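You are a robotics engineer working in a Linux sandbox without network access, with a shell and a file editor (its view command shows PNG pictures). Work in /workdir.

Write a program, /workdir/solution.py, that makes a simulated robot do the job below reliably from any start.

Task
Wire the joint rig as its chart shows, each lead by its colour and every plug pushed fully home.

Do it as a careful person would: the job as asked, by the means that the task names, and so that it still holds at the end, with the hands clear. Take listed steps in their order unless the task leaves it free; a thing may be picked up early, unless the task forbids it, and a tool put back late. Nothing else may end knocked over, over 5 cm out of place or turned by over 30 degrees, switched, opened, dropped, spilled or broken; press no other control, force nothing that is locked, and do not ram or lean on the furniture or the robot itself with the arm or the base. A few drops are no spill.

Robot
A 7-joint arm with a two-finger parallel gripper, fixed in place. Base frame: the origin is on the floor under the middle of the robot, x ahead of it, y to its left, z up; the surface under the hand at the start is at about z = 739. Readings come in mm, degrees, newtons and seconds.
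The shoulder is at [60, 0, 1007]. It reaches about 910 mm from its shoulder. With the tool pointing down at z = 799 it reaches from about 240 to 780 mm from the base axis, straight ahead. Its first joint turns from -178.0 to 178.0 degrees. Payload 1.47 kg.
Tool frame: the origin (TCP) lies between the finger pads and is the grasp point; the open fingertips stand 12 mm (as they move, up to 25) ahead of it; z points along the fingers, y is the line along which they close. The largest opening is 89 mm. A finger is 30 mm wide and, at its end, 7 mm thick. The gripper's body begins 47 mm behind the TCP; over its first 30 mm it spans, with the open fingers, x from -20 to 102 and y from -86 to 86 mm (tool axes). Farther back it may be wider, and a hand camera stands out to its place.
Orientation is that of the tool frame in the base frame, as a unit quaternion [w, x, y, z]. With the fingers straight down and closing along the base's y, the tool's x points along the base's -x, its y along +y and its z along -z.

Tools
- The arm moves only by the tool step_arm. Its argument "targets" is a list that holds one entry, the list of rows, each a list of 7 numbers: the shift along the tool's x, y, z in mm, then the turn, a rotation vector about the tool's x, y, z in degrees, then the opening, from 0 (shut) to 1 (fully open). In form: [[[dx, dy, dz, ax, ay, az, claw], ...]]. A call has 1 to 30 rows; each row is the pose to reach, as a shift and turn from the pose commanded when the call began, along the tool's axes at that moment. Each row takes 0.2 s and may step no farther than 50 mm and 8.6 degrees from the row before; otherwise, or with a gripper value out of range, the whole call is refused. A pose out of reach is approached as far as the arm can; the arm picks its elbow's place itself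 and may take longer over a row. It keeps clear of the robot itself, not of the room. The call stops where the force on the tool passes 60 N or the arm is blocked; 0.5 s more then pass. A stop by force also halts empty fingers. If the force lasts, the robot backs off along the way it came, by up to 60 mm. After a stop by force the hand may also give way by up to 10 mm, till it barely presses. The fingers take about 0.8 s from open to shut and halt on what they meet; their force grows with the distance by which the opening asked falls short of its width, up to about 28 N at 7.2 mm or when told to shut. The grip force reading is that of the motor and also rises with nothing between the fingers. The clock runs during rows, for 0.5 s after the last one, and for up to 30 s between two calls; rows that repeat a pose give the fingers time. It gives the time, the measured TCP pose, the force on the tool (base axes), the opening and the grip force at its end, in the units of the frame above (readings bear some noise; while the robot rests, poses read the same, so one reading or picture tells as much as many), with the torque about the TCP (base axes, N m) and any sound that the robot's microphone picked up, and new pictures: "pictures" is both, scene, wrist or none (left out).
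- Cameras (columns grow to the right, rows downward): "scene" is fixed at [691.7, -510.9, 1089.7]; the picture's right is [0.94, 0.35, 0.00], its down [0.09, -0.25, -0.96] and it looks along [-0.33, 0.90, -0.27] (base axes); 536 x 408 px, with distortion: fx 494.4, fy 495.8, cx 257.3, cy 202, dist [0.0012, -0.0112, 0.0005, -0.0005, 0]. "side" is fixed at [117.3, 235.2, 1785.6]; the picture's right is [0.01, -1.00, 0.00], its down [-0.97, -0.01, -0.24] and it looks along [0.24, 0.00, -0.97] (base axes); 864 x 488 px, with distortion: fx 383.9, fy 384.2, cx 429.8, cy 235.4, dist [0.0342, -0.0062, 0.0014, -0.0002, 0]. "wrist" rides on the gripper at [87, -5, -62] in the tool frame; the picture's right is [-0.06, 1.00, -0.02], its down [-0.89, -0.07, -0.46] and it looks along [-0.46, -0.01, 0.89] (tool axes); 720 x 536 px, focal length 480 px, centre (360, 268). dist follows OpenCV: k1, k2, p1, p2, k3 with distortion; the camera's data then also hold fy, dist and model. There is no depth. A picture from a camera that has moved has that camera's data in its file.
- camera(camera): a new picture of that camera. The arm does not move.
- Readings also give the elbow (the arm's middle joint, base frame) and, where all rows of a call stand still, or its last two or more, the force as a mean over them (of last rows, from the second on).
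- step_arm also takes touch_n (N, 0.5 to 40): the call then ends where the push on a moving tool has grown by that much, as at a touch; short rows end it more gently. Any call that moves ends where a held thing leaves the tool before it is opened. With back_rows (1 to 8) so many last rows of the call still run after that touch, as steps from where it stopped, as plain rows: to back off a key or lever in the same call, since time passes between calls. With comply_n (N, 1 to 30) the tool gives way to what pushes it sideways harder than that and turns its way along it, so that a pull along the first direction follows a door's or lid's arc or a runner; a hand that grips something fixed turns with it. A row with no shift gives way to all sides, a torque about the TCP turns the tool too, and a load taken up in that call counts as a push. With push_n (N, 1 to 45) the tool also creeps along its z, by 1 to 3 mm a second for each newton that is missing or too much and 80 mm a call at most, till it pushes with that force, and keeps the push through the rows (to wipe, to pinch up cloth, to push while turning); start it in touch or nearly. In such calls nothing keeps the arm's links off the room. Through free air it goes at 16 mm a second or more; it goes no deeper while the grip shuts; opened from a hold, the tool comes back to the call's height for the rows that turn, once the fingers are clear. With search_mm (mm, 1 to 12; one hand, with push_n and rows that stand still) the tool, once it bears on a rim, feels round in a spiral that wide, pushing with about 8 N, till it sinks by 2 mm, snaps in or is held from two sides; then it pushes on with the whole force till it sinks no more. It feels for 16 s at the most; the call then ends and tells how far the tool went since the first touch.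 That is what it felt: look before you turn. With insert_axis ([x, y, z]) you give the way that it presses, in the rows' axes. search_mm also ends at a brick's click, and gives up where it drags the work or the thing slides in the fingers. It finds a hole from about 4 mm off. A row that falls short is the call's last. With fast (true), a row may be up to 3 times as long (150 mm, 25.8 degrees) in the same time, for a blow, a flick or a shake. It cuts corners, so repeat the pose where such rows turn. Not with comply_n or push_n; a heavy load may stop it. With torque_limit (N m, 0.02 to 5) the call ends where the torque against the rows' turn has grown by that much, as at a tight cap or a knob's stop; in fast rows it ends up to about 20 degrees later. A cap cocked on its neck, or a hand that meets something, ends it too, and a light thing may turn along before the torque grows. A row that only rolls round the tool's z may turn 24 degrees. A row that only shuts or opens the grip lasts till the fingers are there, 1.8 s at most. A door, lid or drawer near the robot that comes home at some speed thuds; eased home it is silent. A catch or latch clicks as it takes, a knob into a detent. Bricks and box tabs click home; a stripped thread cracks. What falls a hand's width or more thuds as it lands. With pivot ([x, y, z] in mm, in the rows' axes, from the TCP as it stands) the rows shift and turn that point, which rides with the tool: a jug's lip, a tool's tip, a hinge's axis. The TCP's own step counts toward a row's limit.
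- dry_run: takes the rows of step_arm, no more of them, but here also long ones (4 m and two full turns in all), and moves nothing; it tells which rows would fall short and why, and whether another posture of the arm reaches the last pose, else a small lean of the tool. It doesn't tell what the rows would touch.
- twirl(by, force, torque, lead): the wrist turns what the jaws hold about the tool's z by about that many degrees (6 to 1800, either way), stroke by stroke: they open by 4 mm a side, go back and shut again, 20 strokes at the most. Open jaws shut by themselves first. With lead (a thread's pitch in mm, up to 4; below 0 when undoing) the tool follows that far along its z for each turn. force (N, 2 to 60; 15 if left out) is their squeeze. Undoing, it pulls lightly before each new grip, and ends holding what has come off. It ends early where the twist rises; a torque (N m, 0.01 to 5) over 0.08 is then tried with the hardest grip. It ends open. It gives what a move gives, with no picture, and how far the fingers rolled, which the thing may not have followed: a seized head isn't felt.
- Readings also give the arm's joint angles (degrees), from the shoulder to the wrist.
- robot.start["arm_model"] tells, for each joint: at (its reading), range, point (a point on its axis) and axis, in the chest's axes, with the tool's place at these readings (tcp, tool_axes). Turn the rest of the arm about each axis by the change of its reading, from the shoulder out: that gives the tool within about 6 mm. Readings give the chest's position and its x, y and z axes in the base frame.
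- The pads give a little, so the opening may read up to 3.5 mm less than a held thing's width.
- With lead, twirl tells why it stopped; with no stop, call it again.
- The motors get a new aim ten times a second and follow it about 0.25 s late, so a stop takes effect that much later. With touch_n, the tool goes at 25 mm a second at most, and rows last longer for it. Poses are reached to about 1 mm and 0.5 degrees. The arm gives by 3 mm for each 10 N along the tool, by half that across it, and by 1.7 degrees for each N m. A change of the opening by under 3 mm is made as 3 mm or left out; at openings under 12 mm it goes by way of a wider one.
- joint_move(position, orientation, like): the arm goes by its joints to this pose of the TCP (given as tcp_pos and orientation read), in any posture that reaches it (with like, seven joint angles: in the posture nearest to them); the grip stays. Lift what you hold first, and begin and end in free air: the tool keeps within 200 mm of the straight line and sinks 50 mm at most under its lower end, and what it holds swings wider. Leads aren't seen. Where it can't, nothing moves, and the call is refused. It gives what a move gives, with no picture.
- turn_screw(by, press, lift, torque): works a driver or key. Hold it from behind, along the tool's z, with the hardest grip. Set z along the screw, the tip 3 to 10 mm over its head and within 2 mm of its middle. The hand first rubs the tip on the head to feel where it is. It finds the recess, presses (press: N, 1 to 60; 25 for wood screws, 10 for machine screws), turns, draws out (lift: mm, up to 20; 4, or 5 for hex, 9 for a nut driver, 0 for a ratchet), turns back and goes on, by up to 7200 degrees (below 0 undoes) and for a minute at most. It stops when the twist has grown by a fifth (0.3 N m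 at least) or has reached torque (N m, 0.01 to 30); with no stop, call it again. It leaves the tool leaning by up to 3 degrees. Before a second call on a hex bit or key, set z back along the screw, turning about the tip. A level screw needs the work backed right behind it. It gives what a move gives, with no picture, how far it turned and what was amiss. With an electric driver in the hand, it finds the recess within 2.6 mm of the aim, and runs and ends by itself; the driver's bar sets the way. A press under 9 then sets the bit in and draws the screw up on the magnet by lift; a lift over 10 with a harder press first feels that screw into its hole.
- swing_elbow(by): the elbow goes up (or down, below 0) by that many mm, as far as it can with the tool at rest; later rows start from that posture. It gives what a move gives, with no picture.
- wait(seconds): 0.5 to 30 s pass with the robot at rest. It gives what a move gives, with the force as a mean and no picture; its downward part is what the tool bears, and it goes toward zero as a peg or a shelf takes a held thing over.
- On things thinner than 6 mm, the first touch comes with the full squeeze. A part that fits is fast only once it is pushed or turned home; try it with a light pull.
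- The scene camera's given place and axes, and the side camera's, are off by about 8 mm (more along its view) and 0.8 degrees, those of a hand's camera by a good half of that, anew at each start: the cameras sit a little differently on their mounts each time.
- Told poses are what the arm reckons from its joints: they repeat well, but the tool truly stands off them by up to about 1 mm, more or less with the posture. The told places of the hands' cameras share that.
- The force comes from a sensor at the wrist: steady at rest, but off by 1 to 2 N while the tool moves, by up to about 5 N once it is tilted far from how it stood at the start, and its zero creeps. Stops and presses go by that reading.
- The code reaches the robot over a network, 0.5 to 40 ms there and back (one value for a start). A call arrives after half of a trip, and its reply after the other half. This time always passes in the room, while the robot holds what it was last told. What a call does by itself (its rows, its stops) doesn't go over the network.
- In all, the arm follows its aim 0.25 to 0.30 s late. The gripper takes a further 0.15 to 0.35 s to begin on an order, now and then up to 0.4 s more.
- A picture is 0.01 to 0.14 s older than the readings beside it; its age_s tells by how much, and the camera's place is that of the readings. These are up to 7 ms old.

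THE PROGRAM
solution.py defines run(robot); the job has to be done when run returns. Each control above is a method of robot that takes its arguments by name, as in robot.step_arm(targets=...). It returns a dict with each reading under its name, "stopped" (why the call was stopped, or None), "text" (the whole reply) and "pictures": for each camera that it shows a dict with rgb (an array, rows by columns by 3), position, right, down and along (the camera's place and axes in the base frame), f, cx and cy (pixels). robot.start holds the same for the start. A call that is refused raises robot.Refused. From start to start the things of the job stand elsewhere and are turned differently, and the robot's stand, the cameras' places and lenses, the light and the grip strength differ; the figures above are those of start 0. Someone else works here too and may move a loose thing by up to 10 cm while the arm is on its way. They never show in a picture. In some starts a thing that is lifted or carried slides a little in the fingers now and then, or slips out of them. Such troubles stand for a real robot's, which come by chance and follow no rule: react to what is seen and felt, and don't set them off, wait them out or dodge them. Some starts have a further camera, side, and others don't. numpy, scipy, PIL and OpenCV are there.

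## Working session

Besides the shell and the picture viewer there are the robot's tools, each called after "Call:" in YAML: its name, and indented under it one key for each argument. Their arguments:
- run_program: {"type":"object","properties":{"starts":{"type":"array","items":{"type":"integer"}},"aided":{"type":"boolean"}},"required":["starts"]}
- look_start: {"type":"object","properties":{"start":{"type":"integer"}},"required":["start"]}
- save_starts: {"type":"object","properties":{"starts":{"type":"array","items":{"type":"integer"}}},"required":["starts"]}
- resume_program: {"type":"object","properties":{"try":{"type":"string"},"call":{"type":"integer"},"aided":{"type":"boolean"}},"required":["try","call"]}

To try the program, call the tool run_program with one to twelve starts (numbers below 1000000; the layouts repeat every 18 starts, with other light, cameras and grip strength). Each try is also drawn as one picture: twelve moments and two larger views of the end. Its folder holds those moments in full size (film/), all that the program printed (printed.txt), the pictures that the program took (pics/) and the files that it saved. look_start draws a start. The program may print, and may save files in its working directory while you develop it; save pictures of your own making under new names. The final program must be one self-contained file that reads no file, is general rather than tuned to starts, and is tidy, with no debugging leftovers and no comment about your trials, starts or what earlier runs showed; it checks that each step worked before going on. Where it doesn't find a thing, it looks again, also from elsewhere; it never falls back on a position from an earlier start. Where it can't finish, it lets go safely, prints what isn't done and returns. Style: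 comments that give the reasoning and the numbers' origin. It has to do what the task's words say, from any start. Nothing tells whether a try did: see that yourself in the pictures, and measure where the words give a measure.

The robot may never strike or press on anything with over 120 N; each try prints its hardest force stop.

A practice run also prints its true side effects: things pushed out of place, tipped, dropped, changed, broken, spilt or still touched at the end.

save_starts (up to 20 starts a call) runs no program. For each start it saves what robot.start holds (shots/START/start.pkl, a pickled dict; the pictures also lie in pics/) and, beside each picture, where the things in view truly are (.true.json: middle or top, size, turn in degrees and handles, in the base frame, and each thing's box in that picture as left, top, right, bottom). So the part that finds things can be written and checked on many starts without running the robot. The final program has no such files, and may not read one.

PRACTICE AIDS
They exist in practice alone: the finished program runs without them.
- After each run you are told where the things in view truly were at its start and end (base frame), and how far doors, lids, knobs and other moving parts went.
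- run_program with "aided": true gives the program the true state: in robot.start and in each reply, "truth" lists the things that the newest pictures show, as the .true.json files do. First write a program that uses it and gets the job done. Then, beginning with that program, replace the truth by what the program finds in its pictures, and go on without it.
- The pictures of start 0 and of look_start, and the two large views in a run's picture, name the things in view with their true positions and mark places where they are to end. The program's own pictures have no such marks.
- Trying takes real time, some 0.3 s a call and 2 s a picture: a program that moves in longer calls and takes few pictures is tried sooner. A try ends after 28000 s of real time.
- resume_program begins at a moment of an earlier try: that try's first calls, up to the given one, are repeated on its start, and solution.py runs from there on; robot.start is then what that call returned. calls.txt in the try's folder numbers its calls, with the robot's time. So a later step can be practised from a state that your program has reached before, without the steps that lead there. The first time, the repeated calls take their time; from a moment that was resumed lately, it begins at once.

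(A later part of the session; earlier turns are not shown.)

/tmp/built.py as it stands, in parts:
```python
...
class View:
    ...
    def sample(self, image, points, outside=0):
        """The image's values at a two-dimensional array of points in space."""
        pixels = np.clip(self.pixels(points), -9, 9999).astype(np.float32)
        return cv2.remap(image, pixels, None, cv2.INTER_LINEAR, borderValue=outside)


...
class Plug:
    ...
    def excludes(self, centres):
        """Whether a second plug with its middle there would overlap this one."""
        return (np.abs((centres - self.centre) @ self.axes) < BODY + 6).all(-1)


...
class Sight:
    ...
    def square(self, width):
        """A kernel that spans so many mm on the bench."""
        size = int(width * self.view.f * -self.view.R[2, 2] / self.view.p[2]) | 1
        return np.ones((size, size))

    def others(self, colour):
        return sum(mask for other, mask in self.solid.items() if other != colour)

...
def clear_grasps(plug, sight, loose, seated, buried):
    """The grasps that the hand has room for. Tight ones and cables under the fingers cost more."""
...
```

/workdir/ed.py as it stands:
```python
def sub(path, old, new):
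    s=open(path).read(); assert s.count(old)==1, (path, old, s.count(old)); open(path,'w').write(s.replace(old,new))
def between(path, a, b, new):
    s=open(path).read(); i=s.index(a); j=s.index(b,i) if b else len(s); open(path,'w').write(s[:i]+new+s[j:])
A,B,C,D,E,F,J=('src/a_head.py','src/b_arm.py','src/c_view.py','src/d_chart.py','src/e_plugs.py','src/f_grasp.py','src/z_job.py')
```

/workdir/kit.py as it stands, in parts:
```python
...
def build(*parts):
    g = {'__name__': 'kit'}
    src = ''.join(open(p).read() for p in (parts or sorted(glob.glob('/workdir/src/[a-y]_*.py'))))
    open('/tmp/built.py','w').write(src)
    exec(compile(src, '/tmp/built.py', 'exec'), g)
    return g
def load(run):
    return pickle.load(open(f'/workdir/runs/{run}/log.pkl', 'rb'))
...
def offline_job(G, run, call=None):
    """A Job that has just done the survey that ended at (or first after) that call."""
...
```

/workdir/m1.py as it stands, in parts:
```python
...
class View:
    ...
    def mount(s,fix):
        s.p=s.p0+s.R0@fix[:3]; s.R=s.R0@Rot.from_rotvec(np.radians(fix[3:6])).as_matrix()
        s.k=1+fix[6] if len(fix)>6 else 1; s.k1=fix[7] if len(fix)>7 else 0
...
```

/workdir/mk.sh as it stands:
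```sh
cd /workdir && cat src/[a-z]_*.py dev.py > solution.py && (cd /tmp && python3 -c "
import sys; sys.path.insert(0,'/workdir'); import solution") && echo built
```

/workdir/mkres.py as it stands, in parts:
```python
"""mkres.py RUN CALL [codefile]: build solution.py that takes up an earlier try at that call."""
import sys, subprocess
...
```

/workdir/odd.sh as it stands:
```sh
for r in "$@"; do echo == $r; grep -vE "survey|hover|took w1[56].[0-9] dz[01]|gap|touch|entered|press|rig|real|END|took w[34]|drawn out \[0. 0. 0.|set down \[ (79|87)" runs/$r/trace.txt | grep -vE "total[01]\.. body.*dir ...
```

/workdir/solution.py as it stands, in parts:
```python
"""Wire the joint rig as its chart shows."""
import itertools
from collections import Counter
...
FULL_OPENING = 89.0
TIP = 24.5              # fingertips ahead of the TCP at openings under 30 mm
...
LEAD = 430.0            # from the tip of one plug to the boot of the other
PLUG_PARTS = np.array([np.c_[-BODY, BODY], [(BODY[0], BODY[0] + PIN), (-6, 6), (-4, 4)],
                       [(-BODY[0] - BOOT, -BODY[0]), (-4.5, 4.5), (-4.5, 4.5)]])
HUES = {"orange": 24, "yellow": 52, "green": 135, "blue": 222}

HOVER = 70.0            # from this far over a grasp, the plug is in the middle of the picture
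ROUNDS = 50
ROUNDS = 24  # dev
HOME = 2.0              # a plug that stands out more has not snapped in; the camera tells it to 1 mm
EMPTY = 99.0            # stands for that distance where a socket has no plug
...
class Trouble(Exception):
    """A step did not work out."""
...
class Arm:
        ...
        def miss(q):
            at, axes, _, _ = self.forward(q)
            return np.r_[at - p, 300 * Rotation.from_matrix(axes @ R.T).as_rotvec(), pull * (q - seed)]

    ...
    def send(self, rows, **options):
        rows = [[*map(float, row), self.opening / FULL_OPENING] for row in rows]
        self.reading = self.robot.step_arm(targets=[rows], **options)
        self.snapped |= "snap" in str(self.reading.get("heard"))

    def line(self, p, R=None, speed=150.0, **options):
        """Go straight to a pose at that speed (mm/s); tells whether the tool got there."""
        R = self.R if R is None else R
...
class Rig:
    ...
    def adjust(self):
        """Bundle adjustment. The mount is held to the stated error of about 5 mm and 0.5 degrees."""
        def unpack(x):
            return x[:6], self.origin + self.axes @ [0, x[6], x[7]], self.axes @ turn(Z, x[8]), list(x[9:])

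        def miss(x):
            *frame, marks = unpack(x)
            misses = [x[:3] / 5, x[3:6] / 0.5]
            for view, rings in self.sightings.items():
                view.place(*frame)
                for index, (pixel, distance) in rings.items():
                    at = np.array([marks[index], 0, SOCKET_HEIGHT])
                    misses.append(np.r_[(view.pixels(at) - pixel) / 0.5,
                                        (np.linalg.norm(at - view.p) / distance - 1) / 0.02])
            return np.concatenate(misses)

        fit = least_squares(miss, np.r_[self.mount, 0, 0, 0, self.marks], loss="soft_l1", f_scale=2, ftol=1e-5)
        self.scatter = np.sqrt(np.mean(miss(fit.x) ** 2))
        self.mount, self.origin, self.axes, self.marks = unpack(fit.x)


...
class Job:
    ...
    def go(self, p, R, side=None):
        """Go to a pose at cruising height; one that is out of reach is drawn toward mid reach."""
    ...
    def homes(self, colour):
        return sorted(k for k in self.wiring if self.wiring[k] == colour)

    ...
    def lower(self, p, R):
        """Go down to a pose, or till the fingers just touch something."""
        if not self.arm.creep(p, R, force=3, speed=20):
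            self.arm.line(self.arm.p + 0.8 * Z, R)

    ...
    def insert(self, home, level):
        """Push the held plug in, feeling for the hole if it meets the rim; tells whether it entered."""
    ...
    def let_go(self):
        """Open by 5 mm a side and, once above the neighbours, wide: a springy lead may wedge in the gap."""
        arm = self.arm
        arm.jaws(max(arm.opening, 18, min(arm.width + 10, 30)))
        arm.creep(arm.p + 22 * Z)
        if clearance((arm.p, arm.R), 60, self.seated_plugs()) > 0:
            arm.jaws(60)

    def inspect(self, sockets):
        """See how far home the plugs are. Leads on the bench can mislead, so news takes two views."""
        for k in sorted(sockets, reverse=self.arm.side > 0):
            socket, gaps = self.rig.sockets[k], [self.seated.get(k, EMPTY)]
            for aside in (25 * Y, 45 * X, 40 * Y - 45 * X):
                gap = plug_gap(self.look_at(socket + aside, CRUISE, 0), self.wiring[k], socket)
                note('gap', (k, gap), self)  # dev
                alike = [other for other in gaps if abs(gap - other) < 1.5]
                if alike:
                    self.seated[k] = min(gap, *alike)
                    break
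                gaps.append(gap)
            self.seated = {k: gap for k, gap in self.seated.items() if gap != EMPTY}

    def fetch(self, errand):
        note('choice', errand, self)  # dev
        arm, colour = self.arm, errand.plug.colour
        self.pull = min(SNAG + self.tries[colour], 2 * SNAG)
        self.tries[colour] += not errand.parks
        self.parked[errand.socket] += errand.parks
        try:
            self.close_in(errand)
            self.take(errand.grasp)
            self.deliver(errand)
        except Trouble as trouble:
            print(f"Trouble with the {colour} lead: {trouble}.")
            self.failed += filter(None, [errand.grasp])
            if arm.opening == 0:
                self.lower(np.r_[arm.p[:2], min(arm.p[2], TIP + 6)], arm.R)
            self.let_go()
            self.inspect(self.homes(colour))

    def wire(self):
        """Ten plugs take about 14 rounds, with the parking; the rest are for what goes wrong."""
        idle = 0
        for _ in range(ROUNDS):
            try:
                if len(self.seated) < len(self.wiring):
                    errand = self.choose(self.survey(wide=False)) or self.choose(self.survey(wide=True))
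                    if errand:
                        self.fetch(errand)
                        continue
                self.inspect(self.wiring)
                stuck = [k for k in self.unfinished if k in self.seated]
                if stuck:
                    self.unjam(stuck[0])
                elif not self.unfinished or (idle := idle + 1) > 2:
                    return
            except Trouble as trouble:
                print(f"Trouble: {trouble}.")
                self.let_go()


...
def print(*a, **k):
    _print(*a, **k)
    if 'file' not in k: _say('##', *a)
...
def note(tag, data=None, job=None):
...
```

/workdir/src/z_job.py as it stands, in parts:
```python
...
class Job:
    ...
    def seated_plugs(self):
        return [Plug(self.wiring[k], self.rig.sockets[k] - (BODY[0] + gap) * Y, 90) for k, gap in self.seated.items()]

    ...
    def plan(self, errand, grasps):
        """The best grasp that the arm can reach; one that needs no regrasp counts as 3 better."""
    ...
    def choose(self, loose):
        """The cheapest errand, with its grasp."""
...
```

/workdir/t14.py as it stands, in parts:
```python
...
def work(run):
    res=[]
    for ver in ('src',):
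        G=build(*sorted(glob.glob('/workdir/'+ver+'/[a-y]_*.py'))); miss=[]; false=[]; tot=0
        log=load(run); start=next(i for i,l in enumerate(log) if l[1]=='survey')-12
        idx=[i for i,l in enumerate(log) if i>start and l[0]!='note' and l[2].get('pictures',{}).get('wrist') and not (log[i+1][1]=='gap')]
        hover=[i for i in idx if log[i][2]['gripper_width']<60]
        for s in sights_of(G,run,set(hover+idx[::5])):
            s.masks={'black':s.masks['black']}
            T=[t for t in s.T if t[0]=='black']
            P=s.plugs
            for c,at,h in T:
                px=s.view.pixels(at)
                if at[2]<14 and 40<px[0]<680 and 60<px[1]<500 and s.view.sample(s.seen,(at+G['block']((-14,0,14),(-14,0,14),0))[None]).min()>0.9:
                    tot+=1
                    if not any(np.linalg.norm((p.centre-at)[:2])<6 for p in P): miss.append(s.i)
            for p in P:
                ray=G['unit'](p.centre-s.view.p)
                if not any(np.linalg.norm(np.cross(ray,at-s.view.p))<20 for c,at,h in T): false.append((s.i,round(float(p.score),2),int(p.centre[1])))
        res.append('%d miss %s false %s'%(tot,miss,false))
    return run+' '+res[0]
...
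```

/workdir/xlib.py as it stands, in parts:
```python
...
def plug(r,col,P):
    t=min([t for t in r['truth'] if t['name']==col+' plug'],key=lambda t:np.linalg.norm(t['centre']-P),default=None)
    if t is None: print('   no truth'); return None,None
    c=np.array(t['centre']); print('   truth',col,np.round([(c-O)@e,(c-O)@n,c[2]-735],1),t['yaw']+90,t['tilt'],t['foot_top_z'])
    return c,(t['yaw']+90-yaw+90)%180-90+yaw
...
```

```bash
cd /workdir && python3 - <<'EOF'
from ed import *
sub(A,'''"""Wire the joint rig as its chart shows."""
''','''"""Wire the joint rig as its chart shows, using the wrist camera, the force sensor and the microphone.

1. The rings printed round the sockets give the rig's place and calibrate the camera's mount.
2. The chart gives each socket's colour.
3. Each round surveys the bench and takes the plug whose lead will hinder the others least.
   The plug is looked at again from close by, gripped, and pushed in till it snaps home.
   A lead that is in the way or under another is laid elsewhere first.
4. The camera measures how far home each plug is, after its push and again at the end.

Lengths are in mm, angles in degrees and forces in N.
"""
''')
sub(A,'''ROUNDS = 50
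ROUNDS = 24  # dev
''','''ROUNDS = 50             # ten for the plugs; the rest for moving leads aside and for mishaps
''')
sub(A,'''HUES = {"orange": 24, "yellow": 52, "green": 135, "blue": 222}
''','''HUES = {"orange": 24, "yellow": 52, "green": 135, "blue": 222}      # the fifth lead is black
''')
sub(A,'''PLUG_PARTS = np''','''# Body, pin and boot as (x, y, z) ranges in a plug's frame.
PLUG_PARTS = np''')
sub(B,'''        rows = [[*map(float, row), self.opening / FULL_OPENING] for row in rows]
        self.reading = self.robot.step_arm(targets=[rows], **options)
''','''        rows = [[*map(float, row), self.opening / FULL_OPENING] for row in rows]
        try:
            self.reading = self.robot.step_arm(targets=[rows], **options)
        except self.robot.Refused as refusal:
            raise Trouble(f"a move was refused ({refusal})") from refusal
''')
sub(C,'''        self.scatter = np.sqrt(np.mean(miss(fit.x) ** 2))
''','''        self.scatter = np.sqrt(np.mean(miss(fit.x) ** 2))  # dev
''')
sub(J,'''            if arm.opening == 0:
                self.lower(np.r_[arm.p[:2], min(arm.p[2], TIP + 6)], arm.R)
            self.let_go()
            self.inspect(self.homes(colour))
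''','''            self.abandon()
            self.inspect(self.homes(colour))
''')
sub(J,'''                print(f"Trouble: {trouble}.")
                self.let_go()
''','''                print(f"Trouble: {trouble}.")
                self.abandon()
''')
sub(J,'''    def inspect(self, sockets):''','''    def abandon(self):
        """Lower what is held till it rests on something, and let go."""
        arm = self.arm
        if arm.opening == 0:
            self.lower(np.r_[arm.p[:2], min(arm.p[2], TIP + 6)], arm.R)
        self.let_go()

    def inspect(self, sockets):''')
sub(J,'''    def fetch(self, errand):
        note('choice', errand, self)  # dev
        arm, colour = self.arm, errand.plug.colour
''','''    def fetch(self, errand):
        """Run an errand. A lead that keeps snagging may be drawn a little harder each time."""
        note('choice', errand, self)  # dev
        colour = errand.plug.colour
''')
sub(J,'''        """Ten plugs take about 14 rounds, with the parking; the rest are for what goes wrong."""
''','''        """Go on till a look at all sockets shows every plug home, or three searches find nothing to do."""
''')
EOF
cat > final.sh <<'EOF'
cd /workdir && cat src/[a-z]_*.py | grep -v '# dev$' | cat -s | python3 -c "
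import re,sys
s=sys.stdin.read().rstrip()+'\n'
s=re.sub(r'\n+(?=(@dataclass|@cache\n|def |class ))', lambda m: m.group(0) if m.group(0)=='\n' and s[:m.start()].rsplit('\n',1)[-1].startswith('@') else '\n\n\n', s)
open('solution.py','w').write(s)" && (cd /tmp && python3 -c "
import sys; sys.path.insert(0,'/workdir'); import solution") && echo built final && wc -l solution.py
EOF
sh final.sh; awk 'length>120{print FILENAME":"FNR": "length": "$0}' solution.py; grep -n "note(\|SPY\|truth\|scatter" solution.py; python3 -m pyflakes solution.py 2>&1 | head; python3 -m pycodestyle --max-line-length=120 solution.py 2>&1 | head -5
```

```text
built final
1434 solution.py
solution.py:557: 121:             if plug.score > 1.3 and not any(kept.colour == plug.colour and kept.excludes(plug.centre) for kept in plugs):
solution.py:1072: 125:                 errand.grasp = self.plan(errand, clear_grasps(plug, loose[plug], others, self.seated_plugs(), errand.buried))
solution.py:1122: 130:             errand.grasp = grasp = self.plan(errand, clear_grasps(errand.plug, above, others, self.seated_plugs(), errand.buried))
python3.13: No module named pyflakes
python3.13: No module named pycodestyle
```

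```bash
cd /workdir && python3 - <<'EOF'
from ed import *
sub(E,'''            if plug.score > 1.3 and not any(kept.colour == plug.colour and kept.excludes(plug.centre) for kept in plugs):
''','''            known = any(kept.colour == plug.colour and kept.excludes(plug.centre) for kept in plugs)
            if plug.score > 1.3 and not known:      # of 1.8 for a perfect match
''')
sub(J,'''                errand.grasp = self.plan(errand, clear_grasps(plug, loose[plug], others, self.seated_plugs(), errand.buried))
''','''                grasps = clear_grasps(plug, loose[plug], others, self.seated_plugs(), errand.buried)
                errand.grasp = self.plan(errand, grasps)
''')
sub(J,'''            errand.grasp = grasp = self.plan(errand, clear_grasps(errand.plug, above, others, self.seated_plugs(), errand.buried))
''','''            grasps = clear_grasps(errand.plug, above, others, self.seated_plugs(), errand.buried)
            errand.grasp = grasp = self.plan(errand, grasps)
''')
EOF
sh final.sh && sh mk.sh && cp -r src old/src_v5 && python3 -c "
print([(n,n%18) for n in (0,1,2,3,4,5,6,8,12,15,16,17,21,56,60006,1805,3607,5409,7210,9011,10812,12613,14414,16215,18017)])
print([20016+18*37*k+l for k,l in enumerate((0,1,2,3,4,6,8,16,7,9,10,13))])"
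```

```text
built final
1437 solution.py
built
[(0, 0), (1, 1), (2, 2), (3, 3), (4, 4), (5, 5), (6, 6), (8, 8), (12, 12), (15, 15), (16, 16), (17, 17), (21, 3), (56, 2), (60006, 12), (1805, 5), (3607, 7), (5409, 9), (7210, 10), (9011, 11), (10812, 12), (12613, 13), (14414, 14), (16215, 15), (18017, 17)]
[20016, 20683, 21350, 22017, 22684, 23352, 24020, 24694, 25351, 26019, 26686, 27355]
```

Call:
run_program:
  starts: [20016,20683,21350,22017,22684,23352,24020,24694,25351,26019,26686,27355]

```text
start 20016: the simulator could not run this start; take another

start 20683: the simulator could not run this start; take another

start 21350: the simulator could not run this start; take another

start 22017: the simulator could not run this start; take another

start 22684: the simulator could not run this start; take another

start 23352: the simulator could not run this start; take another

start 24020: the program ran to its end; ended at 1416 s after 639 calls; force stops 0; side effects: none; picture: runs/027_start24020/film.png
truly, at the start (base frame, mm): black lead middle [-60.0, 508.0, 745.0]; black plug middle [55.0, 531.0, 749.0], turned -103.0 degrees; black plug middle [59.0, 496.0, 749.0], turned -73.0 degrees; yellow lead middle [146.0, 428.0, 745.0]; yellow plug middle [215.0, 531.0, 749.0], turned -47.0 degrees; yellow plug middle [237.0, 507.0, 749.0], turned -33.0 degrees; blue lead middle [267.0, 306.0, 745.0]; blue plug middle [341.0, 406.0, 749.0], turned -49.0 degrees; blue plug middle [350.0, 388.0, 749.0], turned -31.0 degrees; orange lead middle [391.0, 170.0, 745.0]; orange plug middle [519.0, 203.0, 749.0], turned -95.0 degrees; orange plug middle [505.0, 122.0, 749.0], turned -92.0 degrees; green lead middle [311.0, 184.0, 746.0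]; green plug middle [363.0, 305.0, 749.0], turned -37.0 degrees; green plug middle [383.0, 264.0, 749.0], turned -2.0 degrees
truly, at the end (base frame, mm): black lead middle [71.0, 566.0, 767.0]; black plug middle [69.0, 699.0, 781.0], turned -38.0 degrees; black plug middle [210.0, 586.0, 781.0], turned -40.0 degrees; yellow lead middle [129.0, 505.0, 761.0]; yellow plug middle [148.0, 639.0, 781.0], turned -39.0 degrees; yellow plug middle [253.0, 555.0, 781.0], turned -39.0 degrees; blue lead middle [290.0, 373.0, 762.0]; blue plug middle [334.0, 490.0, 781.0], turned -39.0 degrees; blue plug middle [397.0, 440.0, 781.0], turned -39.0 degrees; orange lead middle [396.0, 289.0, 762.0]; orange plug middle [439.0, 407.0, 781.0], turned -39.0 degrees; orange plug middle [503.0, 356.0, 781.0], turned -38.0 degrees; green lead middle [495.0, 210.0, 762.0]; green plug middle [545.0, 323.0, 781.0], turned -39.0 degrees; green plug middle [608.0, 272.0, 781.0], turned -38.0 degrees
Trouble with the yellow lead: something held the hand back.
END gaps 0:-0.5 1:-0.2 2:-0.2 3:-0.5 5:-0.5 6:-0.2 7:0.0 8:0.0 9:-1.0 10:-1.0
real 4537 s, cpu 254 s, calls 639

start 24694: the simulator could not run this start; take another

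start 25351: the simulator could not run this start; take another

start 26019: the simulator could not run this start; take another

start 26686: the program did not end by itself; ended at 163 s after 87 calls; force stops 0; side effects: the hand isn't clear of jr black lead a; picture: runs/027_start26686/film.png
truly, at the start (base frame, mm): black lead middle [55.0, 616.0, 751.0]; black plug middle [36.0, 754.0, 755.0], turned -14.0 degrees; black plug middle [168.0, 693.0, 755.0], turned -32.0 degrees; yellow lead middle [271.0, 451.0, 751.0]; yellow plug middle [236.0, 579.0, 755.0], turned 20.0 degrees; yellow plug middle [340.0, 556.0, 755.0], turned -14.0 degrees; blue lead middle [302.0, 313.0, 751.0]; blue plug middle [326.0, 439.0, 755.0], turned -30.0 degrees; blue plug middle [399.0, 398.0, 755.0], turned -30.0 degrees; orange lead middle [509.0, 186.0, 751.0]; orange plug middle [620.0, 266.0, 755.0], turned -78.0 degrees; orange plug middle [635.0, 136.0, 755.0], turned -97.0 degrees; green lead middle [289.0, 214.0, 750.0]; green plug middle [399.0, 271.0, 755.0], turned -59.0 degrees; green plug middle [405.0, 232.0, 755.0], turned -64.0 degrees
truly, at the end (base frame, mm): black lead middle [55.0, 616.0, 751.0]; black plug middle [36.0, 754.0, 755.0], turned -14.0 degrees; black plug middle [168.0, 693.0, 755.0], turned -32.0 degrees; yellow lead middle [271.0, 451.0, 751.0]; yellow plug middle [236.0, 579.0, 755.0], turned 20.0 degrees; yellow plug middle [340.0, 556.0, 755.0], turned -14.0 degrees; blue lead middle [353.0, 352.0, 760.0]; blue plug middle [326.0, 439.0, 755.0], turned -30.0 degrees; blue plug middle [450.0, 477.0, 787.0], turned -42.0 degrees; orange lead middle [509.0, 186.0, 751.0]; orange plug middle [620.0, 266.0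, 755.0], turned -78.0 degrees; orange plug middle [635.0, 136.0, 755.0], turned -97.0 degrees; green lead middle [293.0, 218.0, 749.0]; green plug middle [406.0, 279.0, 755.0], turned -56.0 degrees; green plug middle [405.0, 231.0, 755.0], turned -63.0 degrees

start 27355: the program ran to its end; ended at 1193 s after 579 calls; force stops 0; side effects: none; picture: runs/027_start27355/film.png
truly, at the start (base frame, mm): black lead middle [69.0, 602.0, 743.0]; black plug middle [38.0, 729.0, 748.0], turned 1.0 degrees; black plug middle [90.0, 712.0, 748.0], turned 11.0 degrees; yellow lead middle [123.0, 441.0, 743.0]; yellow plug middle [176.0, 525.0, 748.0], turned -73.0 degrees; yellow plug middle [234.0, 525.0, 748.0], turned -39.0 degrees; blue lead middle [189.0, 361.0, 743.0]; blue plug middle [289.0, 481.0, 748.0], turned -47.0 degrees; blue plug middle [309.0, 308.0, 748.0], turned -83.0 degrees; orange lead middle [501.0, 31.0, 743.0]; orange plug middle [531.0, 142.0, 748.0], turned -46.0 degrees; orange plug middle [595.0, 124.0, 748.0], turned -29.0 degrees; green lead middle [372.0, 207.0, 743.0]; green plug middle [421.0, 330.0, 748.0], turned -41.0 degrees; green plug middle [488.0, 262.0, 748.0], turned -42.0 degrees
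truly, at the end (base frame, mm): black lead middle [75.0, 593.0, 760.0]; black plug middle [90.0, 735.0, 779.0], turned -45.0 degrees; black plug middle [220.0, 607.0, 780.0], turned -45.0 degrees; yellow lead middle [131.0, 533.0, 759.0]; yellow plug middle [163.0, 667.0, 780.0], turned -45.0 degrees; yellow plug middle [258.0, 572.0, 779.0], turned -45.0 degrees; blue lead middle [274.0, 387.0, 760.0]; blue plug middle [332.0, 499.0, 779.0], turned -45.0 degrees; blue plug middle [389.0, 442.0, 780.0], turned -45.0 degrees; orange lead middle [373.0, 290.0, 760.0]; orange plug middle [427.0, 404.0, 779.0], turned -45.0 degrees; orange plug middle [484.0, 347.0, 780.0], turned -45.0 degrees; green lead middle [467.0, 195.0, 760.0]; green plug middle [523.0, 309.0, 780.0], turned -45.0 degrees; green plug middle [580.0, 252.0, 779.0], turned -45.0 degrees
END gaps 0:0.0 1:-0.2 2:-0.2 3:-0.2 5:-0.2 6:-0.2 7:0.0 8:0.0 9:-0.5 10:-0.5
real 4058 s, cpu 357 s, calls 579
```

```bash
cd /workdir; ls -la runs | grep 027; for d in runs/027_*; do echo $d $(ls $d) ; done; tail -5 runs/027_start26686/calls.txt; cat runs/027_start26686/printed.txt; tail -8 runs/027_start26686/trace.txt; df -h /workdir /tmp | cat; free -m; du -sh runs shots; uptime; grep -h "^real" runs/021_*/printed.txt
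```

```text
drwxr-xr-x  4 agent agent 4096 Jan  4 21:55 027_start20016
drwxr-xr-x  4 agent agent 4096 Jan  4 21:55 027_start20683
drwxr-xr-x  4 agent agent 4096 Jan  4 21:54 027_start21350
drwxr-xr-x  4 agent agent 4096 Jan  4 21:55 027_start22017
drwxr-xr-x  4 agent agent 4096 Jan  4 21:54 027_start22684
drwxr-xr-x  4 agent agent 4096 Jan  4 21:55 027_start23352
drwxr-xr-x  4 agent agent 4096 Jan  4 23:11 027_start24020
drwxr-xr-x  4 agent agent 4096 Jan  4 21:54 027_start24694
drwxr-xr-x  4 agent agent 4096 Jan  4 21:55 027_start25351
drwxr-xr-x  4 agent agent 4096 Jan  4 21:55 027_start26019
drwxr-xr-x  4 agent agent 4096 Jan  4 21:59 027_start26686
drwxr-xr-x  4 agent agent 4096 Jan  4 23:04 027_start27355
runs/027_start20016 pics printed.txt solution.py trace.txt
runs/027_start20683 pics printed.txt solution.py trace.txt
runs/027_start21350 pics printed.txt solution.py trace.txt
runs/027_start22017 pics printed.txt solution.py trace.txt
runs/027_start22684 pics printed.txt solution.py trace.txt
runs/027_start23352 pics printed.txt solution.py trace.txt
runs/027_start24020 calls.txt film film.png log.pkl pics printed.txt solution.py trace.txt
runs/027_start24694 pics printed.txt solution.py trace.txt
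runs/027_start25351 pics printed.txt solution.py trace.txt
runs/027_start26019 pics printed.txt solution.py trace.txt
runs/027_start26686 calls.txt film film.png pics printed.txt solution.py trace.txt
runs/027_start27355 calls.txt film film.png log.pkl pics printed.txt solution.py trace.txt
83 151.0 s joint_move
84 152.6 s step_arm
85 153.3 s step_arm
86 158.8 s step_arm
87 162.8 s step_arm
  47    86s   took w16.0 dz0.0
  52    96s   touch -9.3
  54   100s   entered True
  65   110s   press 11 (-0.0 0.3 -0.0) F (0.5 -24.0 2.5) None w16.0 
  72   124s gap 6 -0.25
  80   136s survey 9 of 9 log 93
  80   136s choice black (-73.7 -87.5 8.0) h118 p-0 s1.68 c0.00 -> 0   total0.3 body38 h118 t16 o27 f1 side-1 cost0.3 direct
  85   153s   hover black (-73.3 -87.5 8.0) h118 p-0 s1.75 c0.00 body38 h118 t16 o27 f1 side-1 cost0.3 direct
Filesystem      Size  Used Avail Use% Mounted on
/dev/vda        252G  5.9G   76G   8% /
/dev/vda        252G  5.9G   76G   8% /
               total        used        free      shared  buff/cache   available
Mem:            3984         355        3554          13         302        3629
Swap:              0           0           0
4.3G	runs
159M	shots
 23:11:57 up  6:28,  0 users,  load average: 0.06, 0.32, 5.08
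real 895 s, cpu 51 s, calls 535
real 899 s, cpu 56 s, calls 556
real 793 s, cpu 52 s, calls 473
real 845 s, cpu 56 s, calls 501
real 951 s, cpu 54 s, calls 531
real 1300 s, cpu 78 s, calls 737
real 911 s, cpu 58 s, calls 516
real 1207 s, cpu 82 s, calls 766
real 1170 s, cpu 66 s, calls 660
real 1019 s, cpu 53 s, calls 598
```

```bash
cd /workdir && for d in runs/027_*; do echo "$d pics $(ls $d/pics | wc -l) first $(stat -c %y $d/solution.py | cut -c12-19) last $(stat -c %y $d/pics/$(ls -t $d/pics | head -1) | cut -c12-19) | $(cat $d/printed.txt | tail -1 | cut -c1-60) | $(tail -1 $d/trace.txt | cut -c1-70)"; done; echo; for d in runs/021_*; do echo "$d first $(stat -c %y $d/solution.py | cut -c12-19) last $(stat -c %y $d/log.pkl | cut -c12-19)"; done; dmesg 2>&1 | tail -5
```

```text
runs/027_start20016 pics 84 first 21:55:22 last 00:00:00 |  |  157   286s choice orange (657.9 -191.6 8.0) h165 p-0 s1.76 c0.00 -> 8
runs/027_start20683 pics 98 first 21:55:22 last 00:00:00 |  |  177   330s choice orange (710.4 -136.0 8.0) h114 p-0 s1.77 c0.00 -> 7
runs/027_start21350 pics 94 first 21:54:52 last 00:00:00 |  |  208   336s choice black (58.7 -40.6 8.0) h105 p-0 s1.66 c0.00 -> 2   
runs/027_start22017 pics 86 first 21:55:54 last 00:00:00 | REFUSED 90 joint_move it found no way there; nothing moved |  144   284s   set down [ 878. -132.   27.] h90
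runs/027_start22684 pics 78 first 21:54:50 last 00:00:00 |  |  161   323s gap 5 0.0
runs/027_start23352 pics 84 first 21:55:48 last 00:00:00 |  |  161   353s gap 10 0.0
runs/027_start24020 pics 282 first 21:54:50 last 00:00:00 | real 4537 s, cpu 254 s, calls 639 |  639  1416s ## real 4537 s, cpu 254 s, calls 639
runs/027_start24694 pics 94 first 21:54:51 last 00:00:00 |  |  189   364s choice orange (798.8 -120.6 8.0) h87 p-0 s1.73 c0.00 -> 7 
runs/027_start25351 pics 88 first 21:55:23 last 00:00:00 | REFUSED 5 joint_move it found no way there; nothing moved |  173   301s   hover blue (268.5 -62.2 8.0) h109 p-0 s1.77 c0.00 body38
runs/027_start26019 pics 90 first 21:55:52 last 00:00:00 |  |  176   304s choice black (157.7 -45.7 8.0) h56 p-0 s1.70 c0.00 -> 2   
runs/027_start26686 pics 62 first 21:55:21 last 00:00:00 |  |   85   153s   hover black (-73.3 -87.5 8.0) h118 p-0 s1.75 c0.00 body3
runs/027_start27355 pics 232 first 21:55:52 last 00:00:00 | real 4058 s, cpu 357 s, calls 579 |  579  1193s ## real 4058 s, cpu 357 s, calls 579

runs/021_start10812 first 19:41:46 last 19:56:42
runs/021_start12613 first 19:42:27 last 19:57:29
runs/021_start14414 first 19:42:06 last 19:55:20
runs/021_start16215 first 19:42:07 last 19:56:13
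runs/021_start18017 first 19:42:07 last 19:57:59
runs/021_start1805 first 19:41:46 last 20:03:28
runs/021_start3607 first 19:41:46 last 19:56:58
runs/021_start5409 first 19:41:45 last 20:01:53
runs/021_start7210 first 19:42:07 last 20:01:38
runs/021_start9011 first 19:42:26 last 19:59:27
bash: line 287: dmesg: command not found
```

```bash
cd /workdir && python3 - <<'EOF'
from kit import *
import cProfile, pstats, time, resource, tracemalloc
for ver in ('old/src_v3','src'):
    G=build(*sorted(glob.glob('/workdir/'+ver+'/[a-z]_*.py'))); G['note']=lambda *a:None
    c=time.process_time(); t=time.time()
    job,loose=offline_job(G,'027_start27355'); e=job.choose(loose)
    print(ver,'cpu %.1f wall %.1f'%(time.process_time()-c,time.time()-t),'maxrss MB',resource.getrusage(0).ru_maxrss//1024)
pr=cProfile.Profile(); pr.enable(); job,loose=offline_job(G,'027_start27355'); e=job.choose(loose); pr.disable()
pstats.Stats(pr).sort_stats('tottime').print_stats(8)
EOF
sh odd.sh runs/027_start24020 runs/027_start27355 2>&1 | cut -c1-170 | head -40; ls -la runs/027_start24020/log.pkl
```

```text
old/src_v3 cpu 4.4 wall 4.4 maxrss MB 315
src cpu 5.9 wall 5.9 maxrss MB 417
         1255268 function calls (1251318 primitive calls) in 6.408 seconds

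   Ordered by: internal time
   List reduced from 418 to 8 due to restriction <8>

   ncalls  tottime  percall  cumtime  percall filename:lineno(function)
    16501    1.778    0.000    1.778    0.000 /tmp/built.py:290(pixels)
     4896    1.200    0.000    1.397    0.000 /tmp/built.py:585(share)
       66    0.463    0.007    2.158    0.033 /tmp/built.py:571(footprint)
    50877    0.419    0.000    0.419    0.000 {method 'reduce' of 'numpy.ufunc' objects}
    12482    0.374    0.000    0.374    0.000 {remap}
    21705    0.152    0.000    0.152    0.000 /tmp/built.py:65(turn)
      475    0.105    0.000    0.187    0.000 /tmp/built.py:735(clearance)
    31857    0.101    0.000    0.117    0.000 /tmp/built.py:78(ahead)


== runs/027_start24020
grep: runs/runs/027_start24020/trace.txt: No such file or directory
== runs/027_start27355
grep: runs/runs/027_start27355/trace.txt: No such file or directory
-rw-r--r-- 1 agent agent 74403881 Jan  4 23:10 runs/027_start24020/log.pkl
```

```bash
cd /workdir && python3 - <<'EOF'
from ed import *
between(E,'''
        def footprint(mask):''','''        cells = cells[((cells >= 40)''','''        # A top that mirrors a lamp keeps only a trace of its colour, within a rim that has it in full.
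        filled = cv2.morphologyEx(own, cv2.MORPH_CLOSE, self.square(15)) * (self.strengths[colour] > 0.55)
        hidden = cv2.dilate(self.others(colour) + 1 - self.seen, None)
        layers = np.dstack([own, filled, np.maximum(own, 0.7 * (filled + hidden).clip(0, 1))])
        # Asking that a mask holds both at a body's foot and at its top undoes the slant of the view.
        plain, filled, likely = cv2.split(np.minimum(*(view.sample(layers, grid + up * Z) for up in (-6, 6))))
        level = view.sample(self.solid[colour], grid)
        cells = np.argwhere((cv2.blur(likely, (11, 11)) > 0.7) & (cv2.blur(filled, (21, 21)) > 0.3))
''')
EOF
python3 t14.py runs/021_start5409 runs/021_start7210; sh odd.sh 027_start24020 027_start27355 2>&1 | cut -c1-170 | head -40; sh mk.sh
```

```text
021_start5409 16 miss [] false [(88, 1.31, -75), (861, 1.5, -209), (861, 1.33, -107)]
021_start7210 24 miss [683, 695] false [(241, 1.31, -93), (241, 1.3, -127)]
== 027_start24020
 75 142s choice yellow (252.1 -63.0) h94 s1.74 c0.00 -> 3 total3.5 body47 h94 t16 o27 f1 side-1 cost2.8 direct
 93 181s set down [ 306. -165. 26.] h90
 106 216s choice yellow (310.0 -109.8) h82 s1.75 c0.00 -> 3 total2.3 body38 h82 t8 o27 f1 side-1 cost0.1 direct
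 148 287s choice blue (394.7 -77.3) h81 s1.63 c0.00 -> 5 total4.5 CABLE79 h78 t0 o18 f1 side-1 cost4.5 RELOCATE
 159 310s set down [ 338. -165. 27.] h90
 254 568s choice orange (695.7 -195.2) h36 s1.74 c0.00 -> 8 PARK total5.8 body38 h36 t8 o27 f1 side1 cost0.0 RELOCATE
 283 643s choice orange (671.6 -111.1) h119 s1.74 c0.00 -> 7 PARK total5.3 body38 h119 t8 o27 f1 side1 cost0.0 RELOCATE
 470 1056s choice black (122.0 -176.2) h29 s1.69 c0.00 -> 2 total11.0 body38 h29 t8 o27 f1 side-1 cost0.0 direct
 506 1132s choice yellow (210.8 -45.3) h67 s1.72 c0.08 -> 1 total6.3 CABLE159 h94 t0 o18 f1 side-1 cost6.3 RELOCATE
 518 1159s set down [ 160. -225. 27.] h120
 546 1234s ## Trouble with the yellow lead: something held the hand back.
 563 1270s choice yellow (162.5 -91.3) h91 s1.69 c0.00 -> 1 total7.6 CABLE89 h94 t0 o18 f1 side-1 cost4.6 RELOCATE
 574 1298s set down [ 88. -129. 25.] h90
 587 1330s choice yellow (102.8 -71.4) h78 s1.69 c0.00 -> 1 total4.5 body38 h78 t8 o27 f1 side-1 cost0.0 direct
== 027_start27355
 198 474s choice orange (789.1 -95.8) h107 s1.70 c0.00 -> 8 PARK total4.9 body38 h107 t8 o27 f1 side1 cost0.0 RELOCATE
 232 550s choice orange (729.6 -127.5) h96 s1.74 c0.00 -> 7 PARK total4.7 body38 h96 t8 o27 f1 side1 cost0.0 RELOCATE
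 458 974s choice yellow (191.1 -77.9) h68 s1.75 c0.00 -> 1 total11.0 body38 h68 t8 o27 f1 side-1 cost0.0 direct
 500 1044s choice black (18.1 -31.9) h129 s1.69 c0.00 -> 2 total4.5 CABLE69 h129 t8 o18 f1 side-1 cost4.5 RELOCATE
 512 1073s set down [ 182. -144. 27.] h90
 525 1105s choice black (205.6 -111.5) h49 s1.73 c0.00 -> 2 total3.3 body42 h49 t8 o22 f1 side-1 cost1.8 direct
built
```

Call:
run_program:
  starts: [30006,30673,31340,32007,32674,33344]

```text
start 30006: the program ran to its end; ended at 996 s after 549 calls; force stops 0; side effects: none; picture: runs/028_start30006/film.png
truly, at the start (base frame, mm): black lead middle [42.0, 468.0, 742.0]; black plug middle [146.0, 523.0, 747.0], turned -100.0 degrees; black plug middle [164.0, 413.0, 747.0], turned -125.0 degrees; yellow lead middle [326.0, 365.0, 742.0]; yellow plug middle [335.0, 489.0, 747.0], turned -13.0 degrees; yellow plug middle [397.0, 471.0, 747.0], turned -22.0 degrees; blue lead middle [355.0, 308.0, 744.0]; blue plug middle [408.0, 421.0, 747.0], turned -47.0 degrees; blue plug middle [473.0, 367.0, 747.0], turned -45.0 degrees; orange lead middle [479.0, -35.0, 742.0]; orange plug middle [437.0, 103.0, 747.0], turned 8.0 degrees; orange plug middle [502.0, 59.0, 747.0], turned 31.0 degrees; green lead middle [428.0, 111.0, 743.0]; green plug middle [356.0, 226.0, 747.0], turned -11.0 degrees; green plug middle [509.0, 208.0, 747.0], turned -4.0 degrees
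truly, at the end (base frame, mm): black lead middle [218.0, 541.0, 761.0]; black plug middle [244.0, 687.0, 779.0], turned -51.0 degrees; black plug middle [358.0, 545.0, 779.0], turned -51.0 degrees; yellow lead middle [257.0, 486.0, 759.0]; yellow plug middle [308.0, 610.0, 779.0], turned -52.0 degrees; yellow plug middle [392.0, 505.0, 779.0], turned -52.0 degrees; blue lead middle [387.0, 319.0, 760.0]; blue plug middle [456.0, 424.0, 779.0], turned -52.0 degrees; blue plug middle [506.0, 361.0, 779.0], turned -52.0 degrees; orange lead middle [466.0, 220.0, 759.0]; orange plug middle [539.0, 319.0, 779.0], turned -52.0 degrees; orange plug middle [590.0, 255.0, 779.0], turned -52.0 degrees; green lead middle [569.0, 110.0, 758.0]; green plug middle [623.0, 213.0, 779.0], turned -52.0 degrees; green plug middle [674.0, 149.0, 779.0], turned -52.0 degrees
END gaps 0:0.0 1:0.0 2:0.0 3:0.0 5:0.0 6:0.0 7:0.0 8:0.0 9:0.0 10:0.0
real 1231 s, cpu 85 s, calls 549

start 30673: the program ran to its end; ended at 1250 s after 648 calls; force stops 0; side effects: none; picture: runs/028_start30673/film.png
truly, at the start (base frame, mm): black lead middle [56.0, 601.0, 748.0]; black plug middle [172.0, 664.0, 753.0], turned -72.0 degrees; black plug middle [174.0, 587.0, 753.0], turned -75.0 degrees; yellow lead middle [223.0, 425.0, 750.0]; yellow plug middle [270.0, 544.0, 753.0], turned -40.0 degrees; yellow plug middle [335.0, 492.0, 753.0], turned -41.0 degrees; blue lead middle [272.0, 366.0, 752.0]; blue plug middle [366.0, 424.0, 754.0], turned -95.0 degrees; blue plug middle [407.0, 369.0, 753.0], turned -73.0 degrees; orange lead middle [474.0, -3.0, 748.0]; orange plug middle [571.0, 98.0, 753.0], turned -60.0 degrees; orange plug middle [600.0, -12.0, 753.0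], turned -70.0 degrees; green lead middle [475.0, 198.0, 748.0]; green plug middle [489.0, 334.0, 753.0], turned -22.0 degrees; green plug middle [574.0, 276.0, 753.0], turned -28.0 degrees
truly, at the end (base frame, mm): black lead middle [204.0, 581.0, 767.0]; black plug middle [235.0, 722.0, 785.0], turned -51.0 degrees; black plug middle [348.0, 581.0, 785.0], turned -52.0 degrees; yellow lead middle [247.0, 522.0, 765.0]; yellow plug middle [299.0, 646.0, 785.0], turned -51.0 degrees; yellow plug middle [383.0, 541.0, 785.0], turned -51.0 degrees; blue lead middle [376.0, 365.0, 763.0]; blue plug middle [447.0, 460.0, 785.0], turned -51.0 degrees; blue plug middle [497.0, 397.0, 785.0], turned -51.0 degrees; orange lead middle [465.0, 248.0, 765.0]; orange plug middle [531.0, 355.0, 785.0], turned -51.0 degrees; orange plug middle [582.0, 292.0, 785.0], turned -51.0 degrees; green lead middle [549.0, 143.0, 765.0]; green plug middle [616.0, 250.0, 785.0], turned -51.0 degrees; green plug middle [666.0, 187.0, 785.0], turned -51.0 degrees
END gaps 0:-0.2 1:-1.2 2:0.0 3:-1.5 5:0.0 6:0.0 7:0.0 8:0.0 9:-0.2 10:0.0
real 1569 s, cpu 92 s, calls 648

start 31340: the program ran to its end; ended at 1001 s after 557 calls; force stops 0; side effects: none; picture: runs/028_start31340/film.png
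truly, at the start (base frame, mm): black lead middle [99.0, 564.0, 741.0]; black plug middle [100.0, 681.0, 743.0], turned -23.0 degrees; black plug middle [171.0, 675.0, 743.0], turned -19.0 degrees; yellow lead middle [120.0, 527.0, 738.0]; yellow plug middle [234.0, 594.0, 743.0], turned -80.0 degrees; yellow plug middle [243.0, 509.0, 743.0], turned -75.0 degrees; blue lead middle [208.0, 370.0, 738.0]; blue plug middle [319.0, 424.0, 743.0], turned -91.0 degrees; blue plug middle [338.0, 332.0, 743.0], turned -89.0 degrees; orange lead middle [467.0, 68.0, 738.0]; orange plug middle [540.0, 186.0, 743.0], turned -48.0 degrees; orange plug middle [586.0, 95.0, 743.0], turned -46.0 degrees; green lead middle [380.0, 213.0, 738.0]; green plug middle [418.0, 353.0, 743.0], turned -28.0 degrees; green plug middle [490.0, 258.0, 743.0], turned -29.0 degrees
truly, at the end (base frame, mm): black lead middle [134.0, 588.0, 757.0]; black plug middle [158.0, 730.0, 775.0], turned -49.0 degrees; black plug middle [278.0, 594.0, 774.0], turned -49.0 degrees; yellow lead middle [179.0, 531.0, 755.0]; yellow plug middle [226.0, 657.0, 775.0], turned -49.0 degrees; yellow plug middle [314.0, 556.0, 775.0], turned -49.0 degrees; blue lead middle [321.0, 366.0, 755.0]; blue plug middle [381.0, 476.0, 775.0], turned -49.0 degrees; blue plug middle [435.0, 417.0, 775.0], turned -49.0 degrees; orange lead middle [405.0, 271.0, 755.0]; orange plug middle [471.0, 377.0, 775.0], turned -49.0 degrees; orange plug middle [524.0, 316.0, 775.0], turned -49.0 degrees; green lead middle [492.0, 172.0, 755.0]; green plug middle [560.0, 275.0, 775.0], turned -49.0 degrees; green plug middle [613.0, 214.0, 774.0], turned -49.0 degrees
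END gaps 0:0.0 1:0.0 2:0.0 3:0.0 5:1.5 6:0.0 7:0.0 8:0.0 9:0.0 10:0.0
real 1176 s, cpu 61 s, calls 557

start 32007: the program ran to its end; ended at 918 s after 490 calls; force stops 0; side effects: none; picture: runs/028_start32007/film.png
truly, at the start (base frame, mm): black lead middle [89.0, 594.0, 740.0]; black plug middle [55.0, 694.0, 744.0], turned -22.0 degrees; black plug middle [131.0, 727.0, 744.0], turned -3.0 degrees; yellow lead middle [191.0, 502.0, 740.0]; yellow plug middle [239.0, 622.0, 744.0], turned -40.0 degrees; yellow plug middle [283.0, 581.0, 744.0], turned -27.0 degrees; blue lead middle [283.0, 369.0, 742.0]; blue plug middle [314.0, 462.0, 744.0], turned -15.0 degrees; blue plug middle [395.0, 441.0, 744.0], turned -14.0 degrees; orange lead middle [336.0, 167.0, 736.0]; orange plug middle [406.0, 292.0, 744.0], turned -39.0 degrees; orange plug middle [436.0, 208.0, 745.0], turned -30.0 degrees; green lead middle [300.0, 269.0, 740.0]; green plug middle [267.0, 381.0, 745.0], turned 10.0 degrees; green plug middle [395.0, 382.0, 744.0], turned -29.0 degrees
truly, at the end (base frame, mm): black lead middle [129.0, 636.0, 757.0]; black plug middle [135.0, 782.0, 776.0], turned -43.0 degrees; black plug middle [269.0, 659.0, 777.0], turned -43.0 degrees; yellow lead middle [181.0, 583.0, 756.0]; yellow plug middle [211.0, 716.0, 776.0], turned -43.0 degrees; yellow plug middle [309.0, 625.0, 776.0], turned -43.0 degrees; blue lead middle [315.0, 487.0, 758.0]; blue plug middle [385.0, 554.0, 776.0], turned -43.0 degrees; blue plug middle [444.0, 500.0, 776.0], turned -43.0 degrees; orange lead middle [429.0, 352.0, 757.0]; orange plug middle [484.0, 463.0, 776.0], turned -43.0 degrees; orange plug middle [544.0, 409.0, 776.0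], turned -43.0 degrees; green lead middle [524.0, 268.0, 756.0]; green plug middle [583.0, 372.0, 776.0], turned -43.0 degrees; green plug middle [643.0, 317.0, 776.0], turned -43.0 degrees
REFUSED 76 joint_move it found no way there; nothing moved
REFUSED 77 joint_move it found no way there; nothing moved
REFUSED 78 joint_move it found no way there; nothing moved
END gaps 0:0.0 1:-0.2 2:-0.2 3:0.0 5:-0.2 6:-0.2 7:0.0 8:0.0 9:-0.2 10:-0.2
real 1117 s, cpu 77 s, calls 490

start 32674: the program ran to its end; ended at 999 s after 515 calls; force stops 0; side effects: none; picture: runs/028_start32674/film.png
truly, at the start (base frame, mm): black lead middle [121.0, 430.0, 748.0]; black plug middle [97.0, 550.0, 755.0], turned -28.0 degrees; black plug middle [210.0, 527.0, 755.0], turned -49.0 degrees; yellow lead middle [200.0, 547.0, 753.0]; yellow plug middle [298.0, 637.0, 755.0], turned -74.0 degrees; yellow plug middle [321.0, 557.0, 755.0], turned -74.0 degrees; blue lead middle [370.0, 325.0, 754.0]; blue plug middle [480.0, 419.0, 755.0], turned -52.0 degrees; blue plug middle [434.0, 373.0, 755.0], turned -15.0 degrees; orange lead middle [534.0, 71.0, 750.0]; orange plug middle [579.0, 181.0, 755.0], turned -49.0 degrees; orange plug middle [659.0, 134.0, 755.0], turned -49.0 degrees; green lead middle [515.0, 225.0, 750.0]; green plug middle [590.0, 326.0, 755.0], turned -61.0 degrees; green plug middle [649.0, 245.0, 755.0], turned -56.0 degrees
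truly, at the end (base frame, mm): black lead middle [218.0, 602.0, 766.0]; black plug middle [226.0, 748.0, 787.0], turned -46.0 degrees; black plug middle [353.0, 618.0, 787.0], turned -46.0 degrees; yellow lead middle [271.0, 540.0, 768.0]; yellow plug middle [298.0, 678.0, 787.0], turned -46.0 degrees; yellow plug middle [391.0, 582.0, 787.0], turned -46.0 degrees; blue lead middle [407.0, 409.0, 771.0]; blue plug middle [519.0, 450.0, 787.0], turned -46.0 degrees; blue plug middle [463.0, 507.0, 787.0], turned -46.0 degrees; orange lead middle [499.0, 300.0, 767.0]; orange plug middle [557.0, 411.0, 787.0], turned -46.0 degrees; orange plug middle [613.0, 353.0, 787.0], turned -46.0 degrees; green lead middle [589.0, 207.0, 767.0]; green plug middle [651.0, 314.0, 787.0], turned -46.0 degrees; green plug middle [708.0, 256.0, 787.0], turned -46.0 degrees
END gaps 0:-0.5 1:0.0 2:-0.5 3:0.0 5:0.0 6:-0.2 7:0.0 8:0.0 9:-0.5 10:-0.5
real 1238 s, cpu 82 s, calls 515

start 33344: the program ran to its end; ended at 1286 s after 679 calls; force stops 0; side effects: none; picture: runs/028_start33344/film.png
truly, at the start (base frame, mm): black lead middle [-60.0, 507.0, 745.0]; black plug middle [57.0, 532.0, 749.0], turned -101.0 degrees; black plug middle [59.0, 496.0, 749.0], turned -72.0 degrees; yellow lead middle [146.0, 428.0, 745.0]; yellow plug middle [215.0, 531.0, 749.0], turned -48.0 degrees; yellow plug middle [237.0, 507.0, 749.0], turned -33.0 degrees; blue lead middle [267.0, 306.0, 745.0]; blue plug middle [341.0, 405.0, 749.0], turned -50.0 degrees; blue plug middle [350.0, 388.0, 749.0], turned -31.0 degrees; orange lead middle [392.0, 170.0, 745.0]; orange plug middle [521.0, 204.0, 749.0], turned -93.0 degrees; orange plug middle [505.0, 122.0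, 749.0], turned -92.0 degrees; green lead middle [311.0, 184.0, 746.0]; green plug middle [363.0, 305.0, 749.0], turned -37.0 degrees; green plug middle [384.0, 265.0, 749.0], turned -2.0 degrees
truly, at the end (base frame, mm): black lead middle [71.0, 555.0, 761.0]; black plug middle [69.0, 700.0, 781.0], turned -39.0 degrees; black plug middle [211.0, 586.0, 781.0], turned -39.0 degrees; yellow lead middle [122.0, 512.0, 762.0]; yellow plug middle [148.0, 639.0, 782.0], turned -39.0 degrees; yellow plug middle [253.0, 555.0, 781.0], turned -39.0 degrees; blue lead middle [292.0, 372.0, 762.0]; blue plug middle [334.0, 490.0, 781.0], turned -39.0 degrees; blue plug middle [397.0, 440.0, 781.0], turned -39.0 degrees; orange lead middle [396.0, 289.0, 762.0]; orange plug middle [439.0, 407.0, 781.0], turned -38.0 degrees; orange plug middle [502.0, 356.0, 781.0], turned -39.0 degrees; green lead middle [496.0, 210.0, 762.0]; green plug middle [545.0, 322.0, 781.0], turned -39.0 degrees; green plug middle [608.0, 272.0, 781.0], turned -39.0 degrees
END gaps 0:-0.2 1:0.0 2:-0.2 3:0.0 5:0.0 6:-0.2 7:0.0 8:0.0 9:-0.5 10:-0.2
real 1520 s, cpu 89 s, calls 679
```

```bash
cd /workdir; grep -n -A9 "choice blue.*-> 5" runs/028_start31340/trace.txt | cut -c1-150; python3 - <<'EOF'
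from kit import *
for d in sorted(glob.glob('runs/028_*'))+['runs/027_start24020','runs/027_start27355']:
    log=load(d[5:]); k=None; sn=[]; other=[]; n=0; F=0
    for name,kw,r in log[1:]:
        if name=='note':
            if kw=='choice': k=r[1]
            continue
        n+=1; h=r.get('heard'); F=max(F,np.linalg.norm(r.get('contact_force',0)))
        if h: (sn if 'snap' in str(h) else other).append(k if 'snap' in str(h) else (n,h))
    print(d,'snaps',sorted(sn),other,'maxF %.0f'%F)
EOF
```

```text
11:  77   130s choice blue (326.5 -63.9 8.0) h96 p-0 s1.76 c0.00 -> 5   total0.0 body38 h96 t8 o27 f1 side-1 cost0.0 direct
12-  82   141s   hover blue (325.5 -57.6 8.0) h96 p0 s1.57 c0.00 body38 h96 t8 o27 f1 side-1 cost0.1 direct
13-  85   148s   took w16.0 dz0.0
14-  90   158s   touch 1.5
15-  94   162s   press 4 (0.1 6.1 0.3) F (0.2 -6.2 -0.4) None w16.0 
16- 101   176s gap 5 1.5
17- 103   177s gap 5 1.75
18- 111   188s survey 8 of 8 log 132
19- 111   188s choice black (53.2 -41.8 8.0) h120 p-0 s1.75 c0.00 -> 2   total0.0 body38 h120 t8 o27 f1 side-1 cost0.0 direct
20- 116   198s   hover black (53.4 -42.4 8.0) h120 p-0 s1.59 c0.00 body38 h120 t8 o27 f1 side-1 cost0.0 direct
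runs/028_start30006 snaps [0, 1, 2, 3, 5, 6, 7, 8, 9, 10] [] maxF 33
runs/028_start30673 snaps [0, 1, 2, 3, 5, 6, 7, 8, 9, 10] [] maxF 42
runs/028_start31340 snaps [0, 1, 2, 3, 5, 6, 7, 8, 9, 10] [] maxF 29
runs/028_start32007 snaps [0, 1, 2, 3, 5, 6, 7, 8, 9, 10] [] maxF 31
runs/028_start32674 snaps [0, 1, 2, 3, 5, 6, 7, 8, 9, 10] [] maxF 25
runs/028_start33344 snaps [0, 1, 2, 3, 5, 6, 7, 8, 9, 10] [] maxF 45
runs/027_start24020 snaps [0, 1, 2, 3, 5, 6, 7, 8, 9, 10] [] maxF 24
runs/027_start27355 snaps [0, 1, 2, 3, 5, 6, 7, 8, 9, 10] [] maxF 24
```

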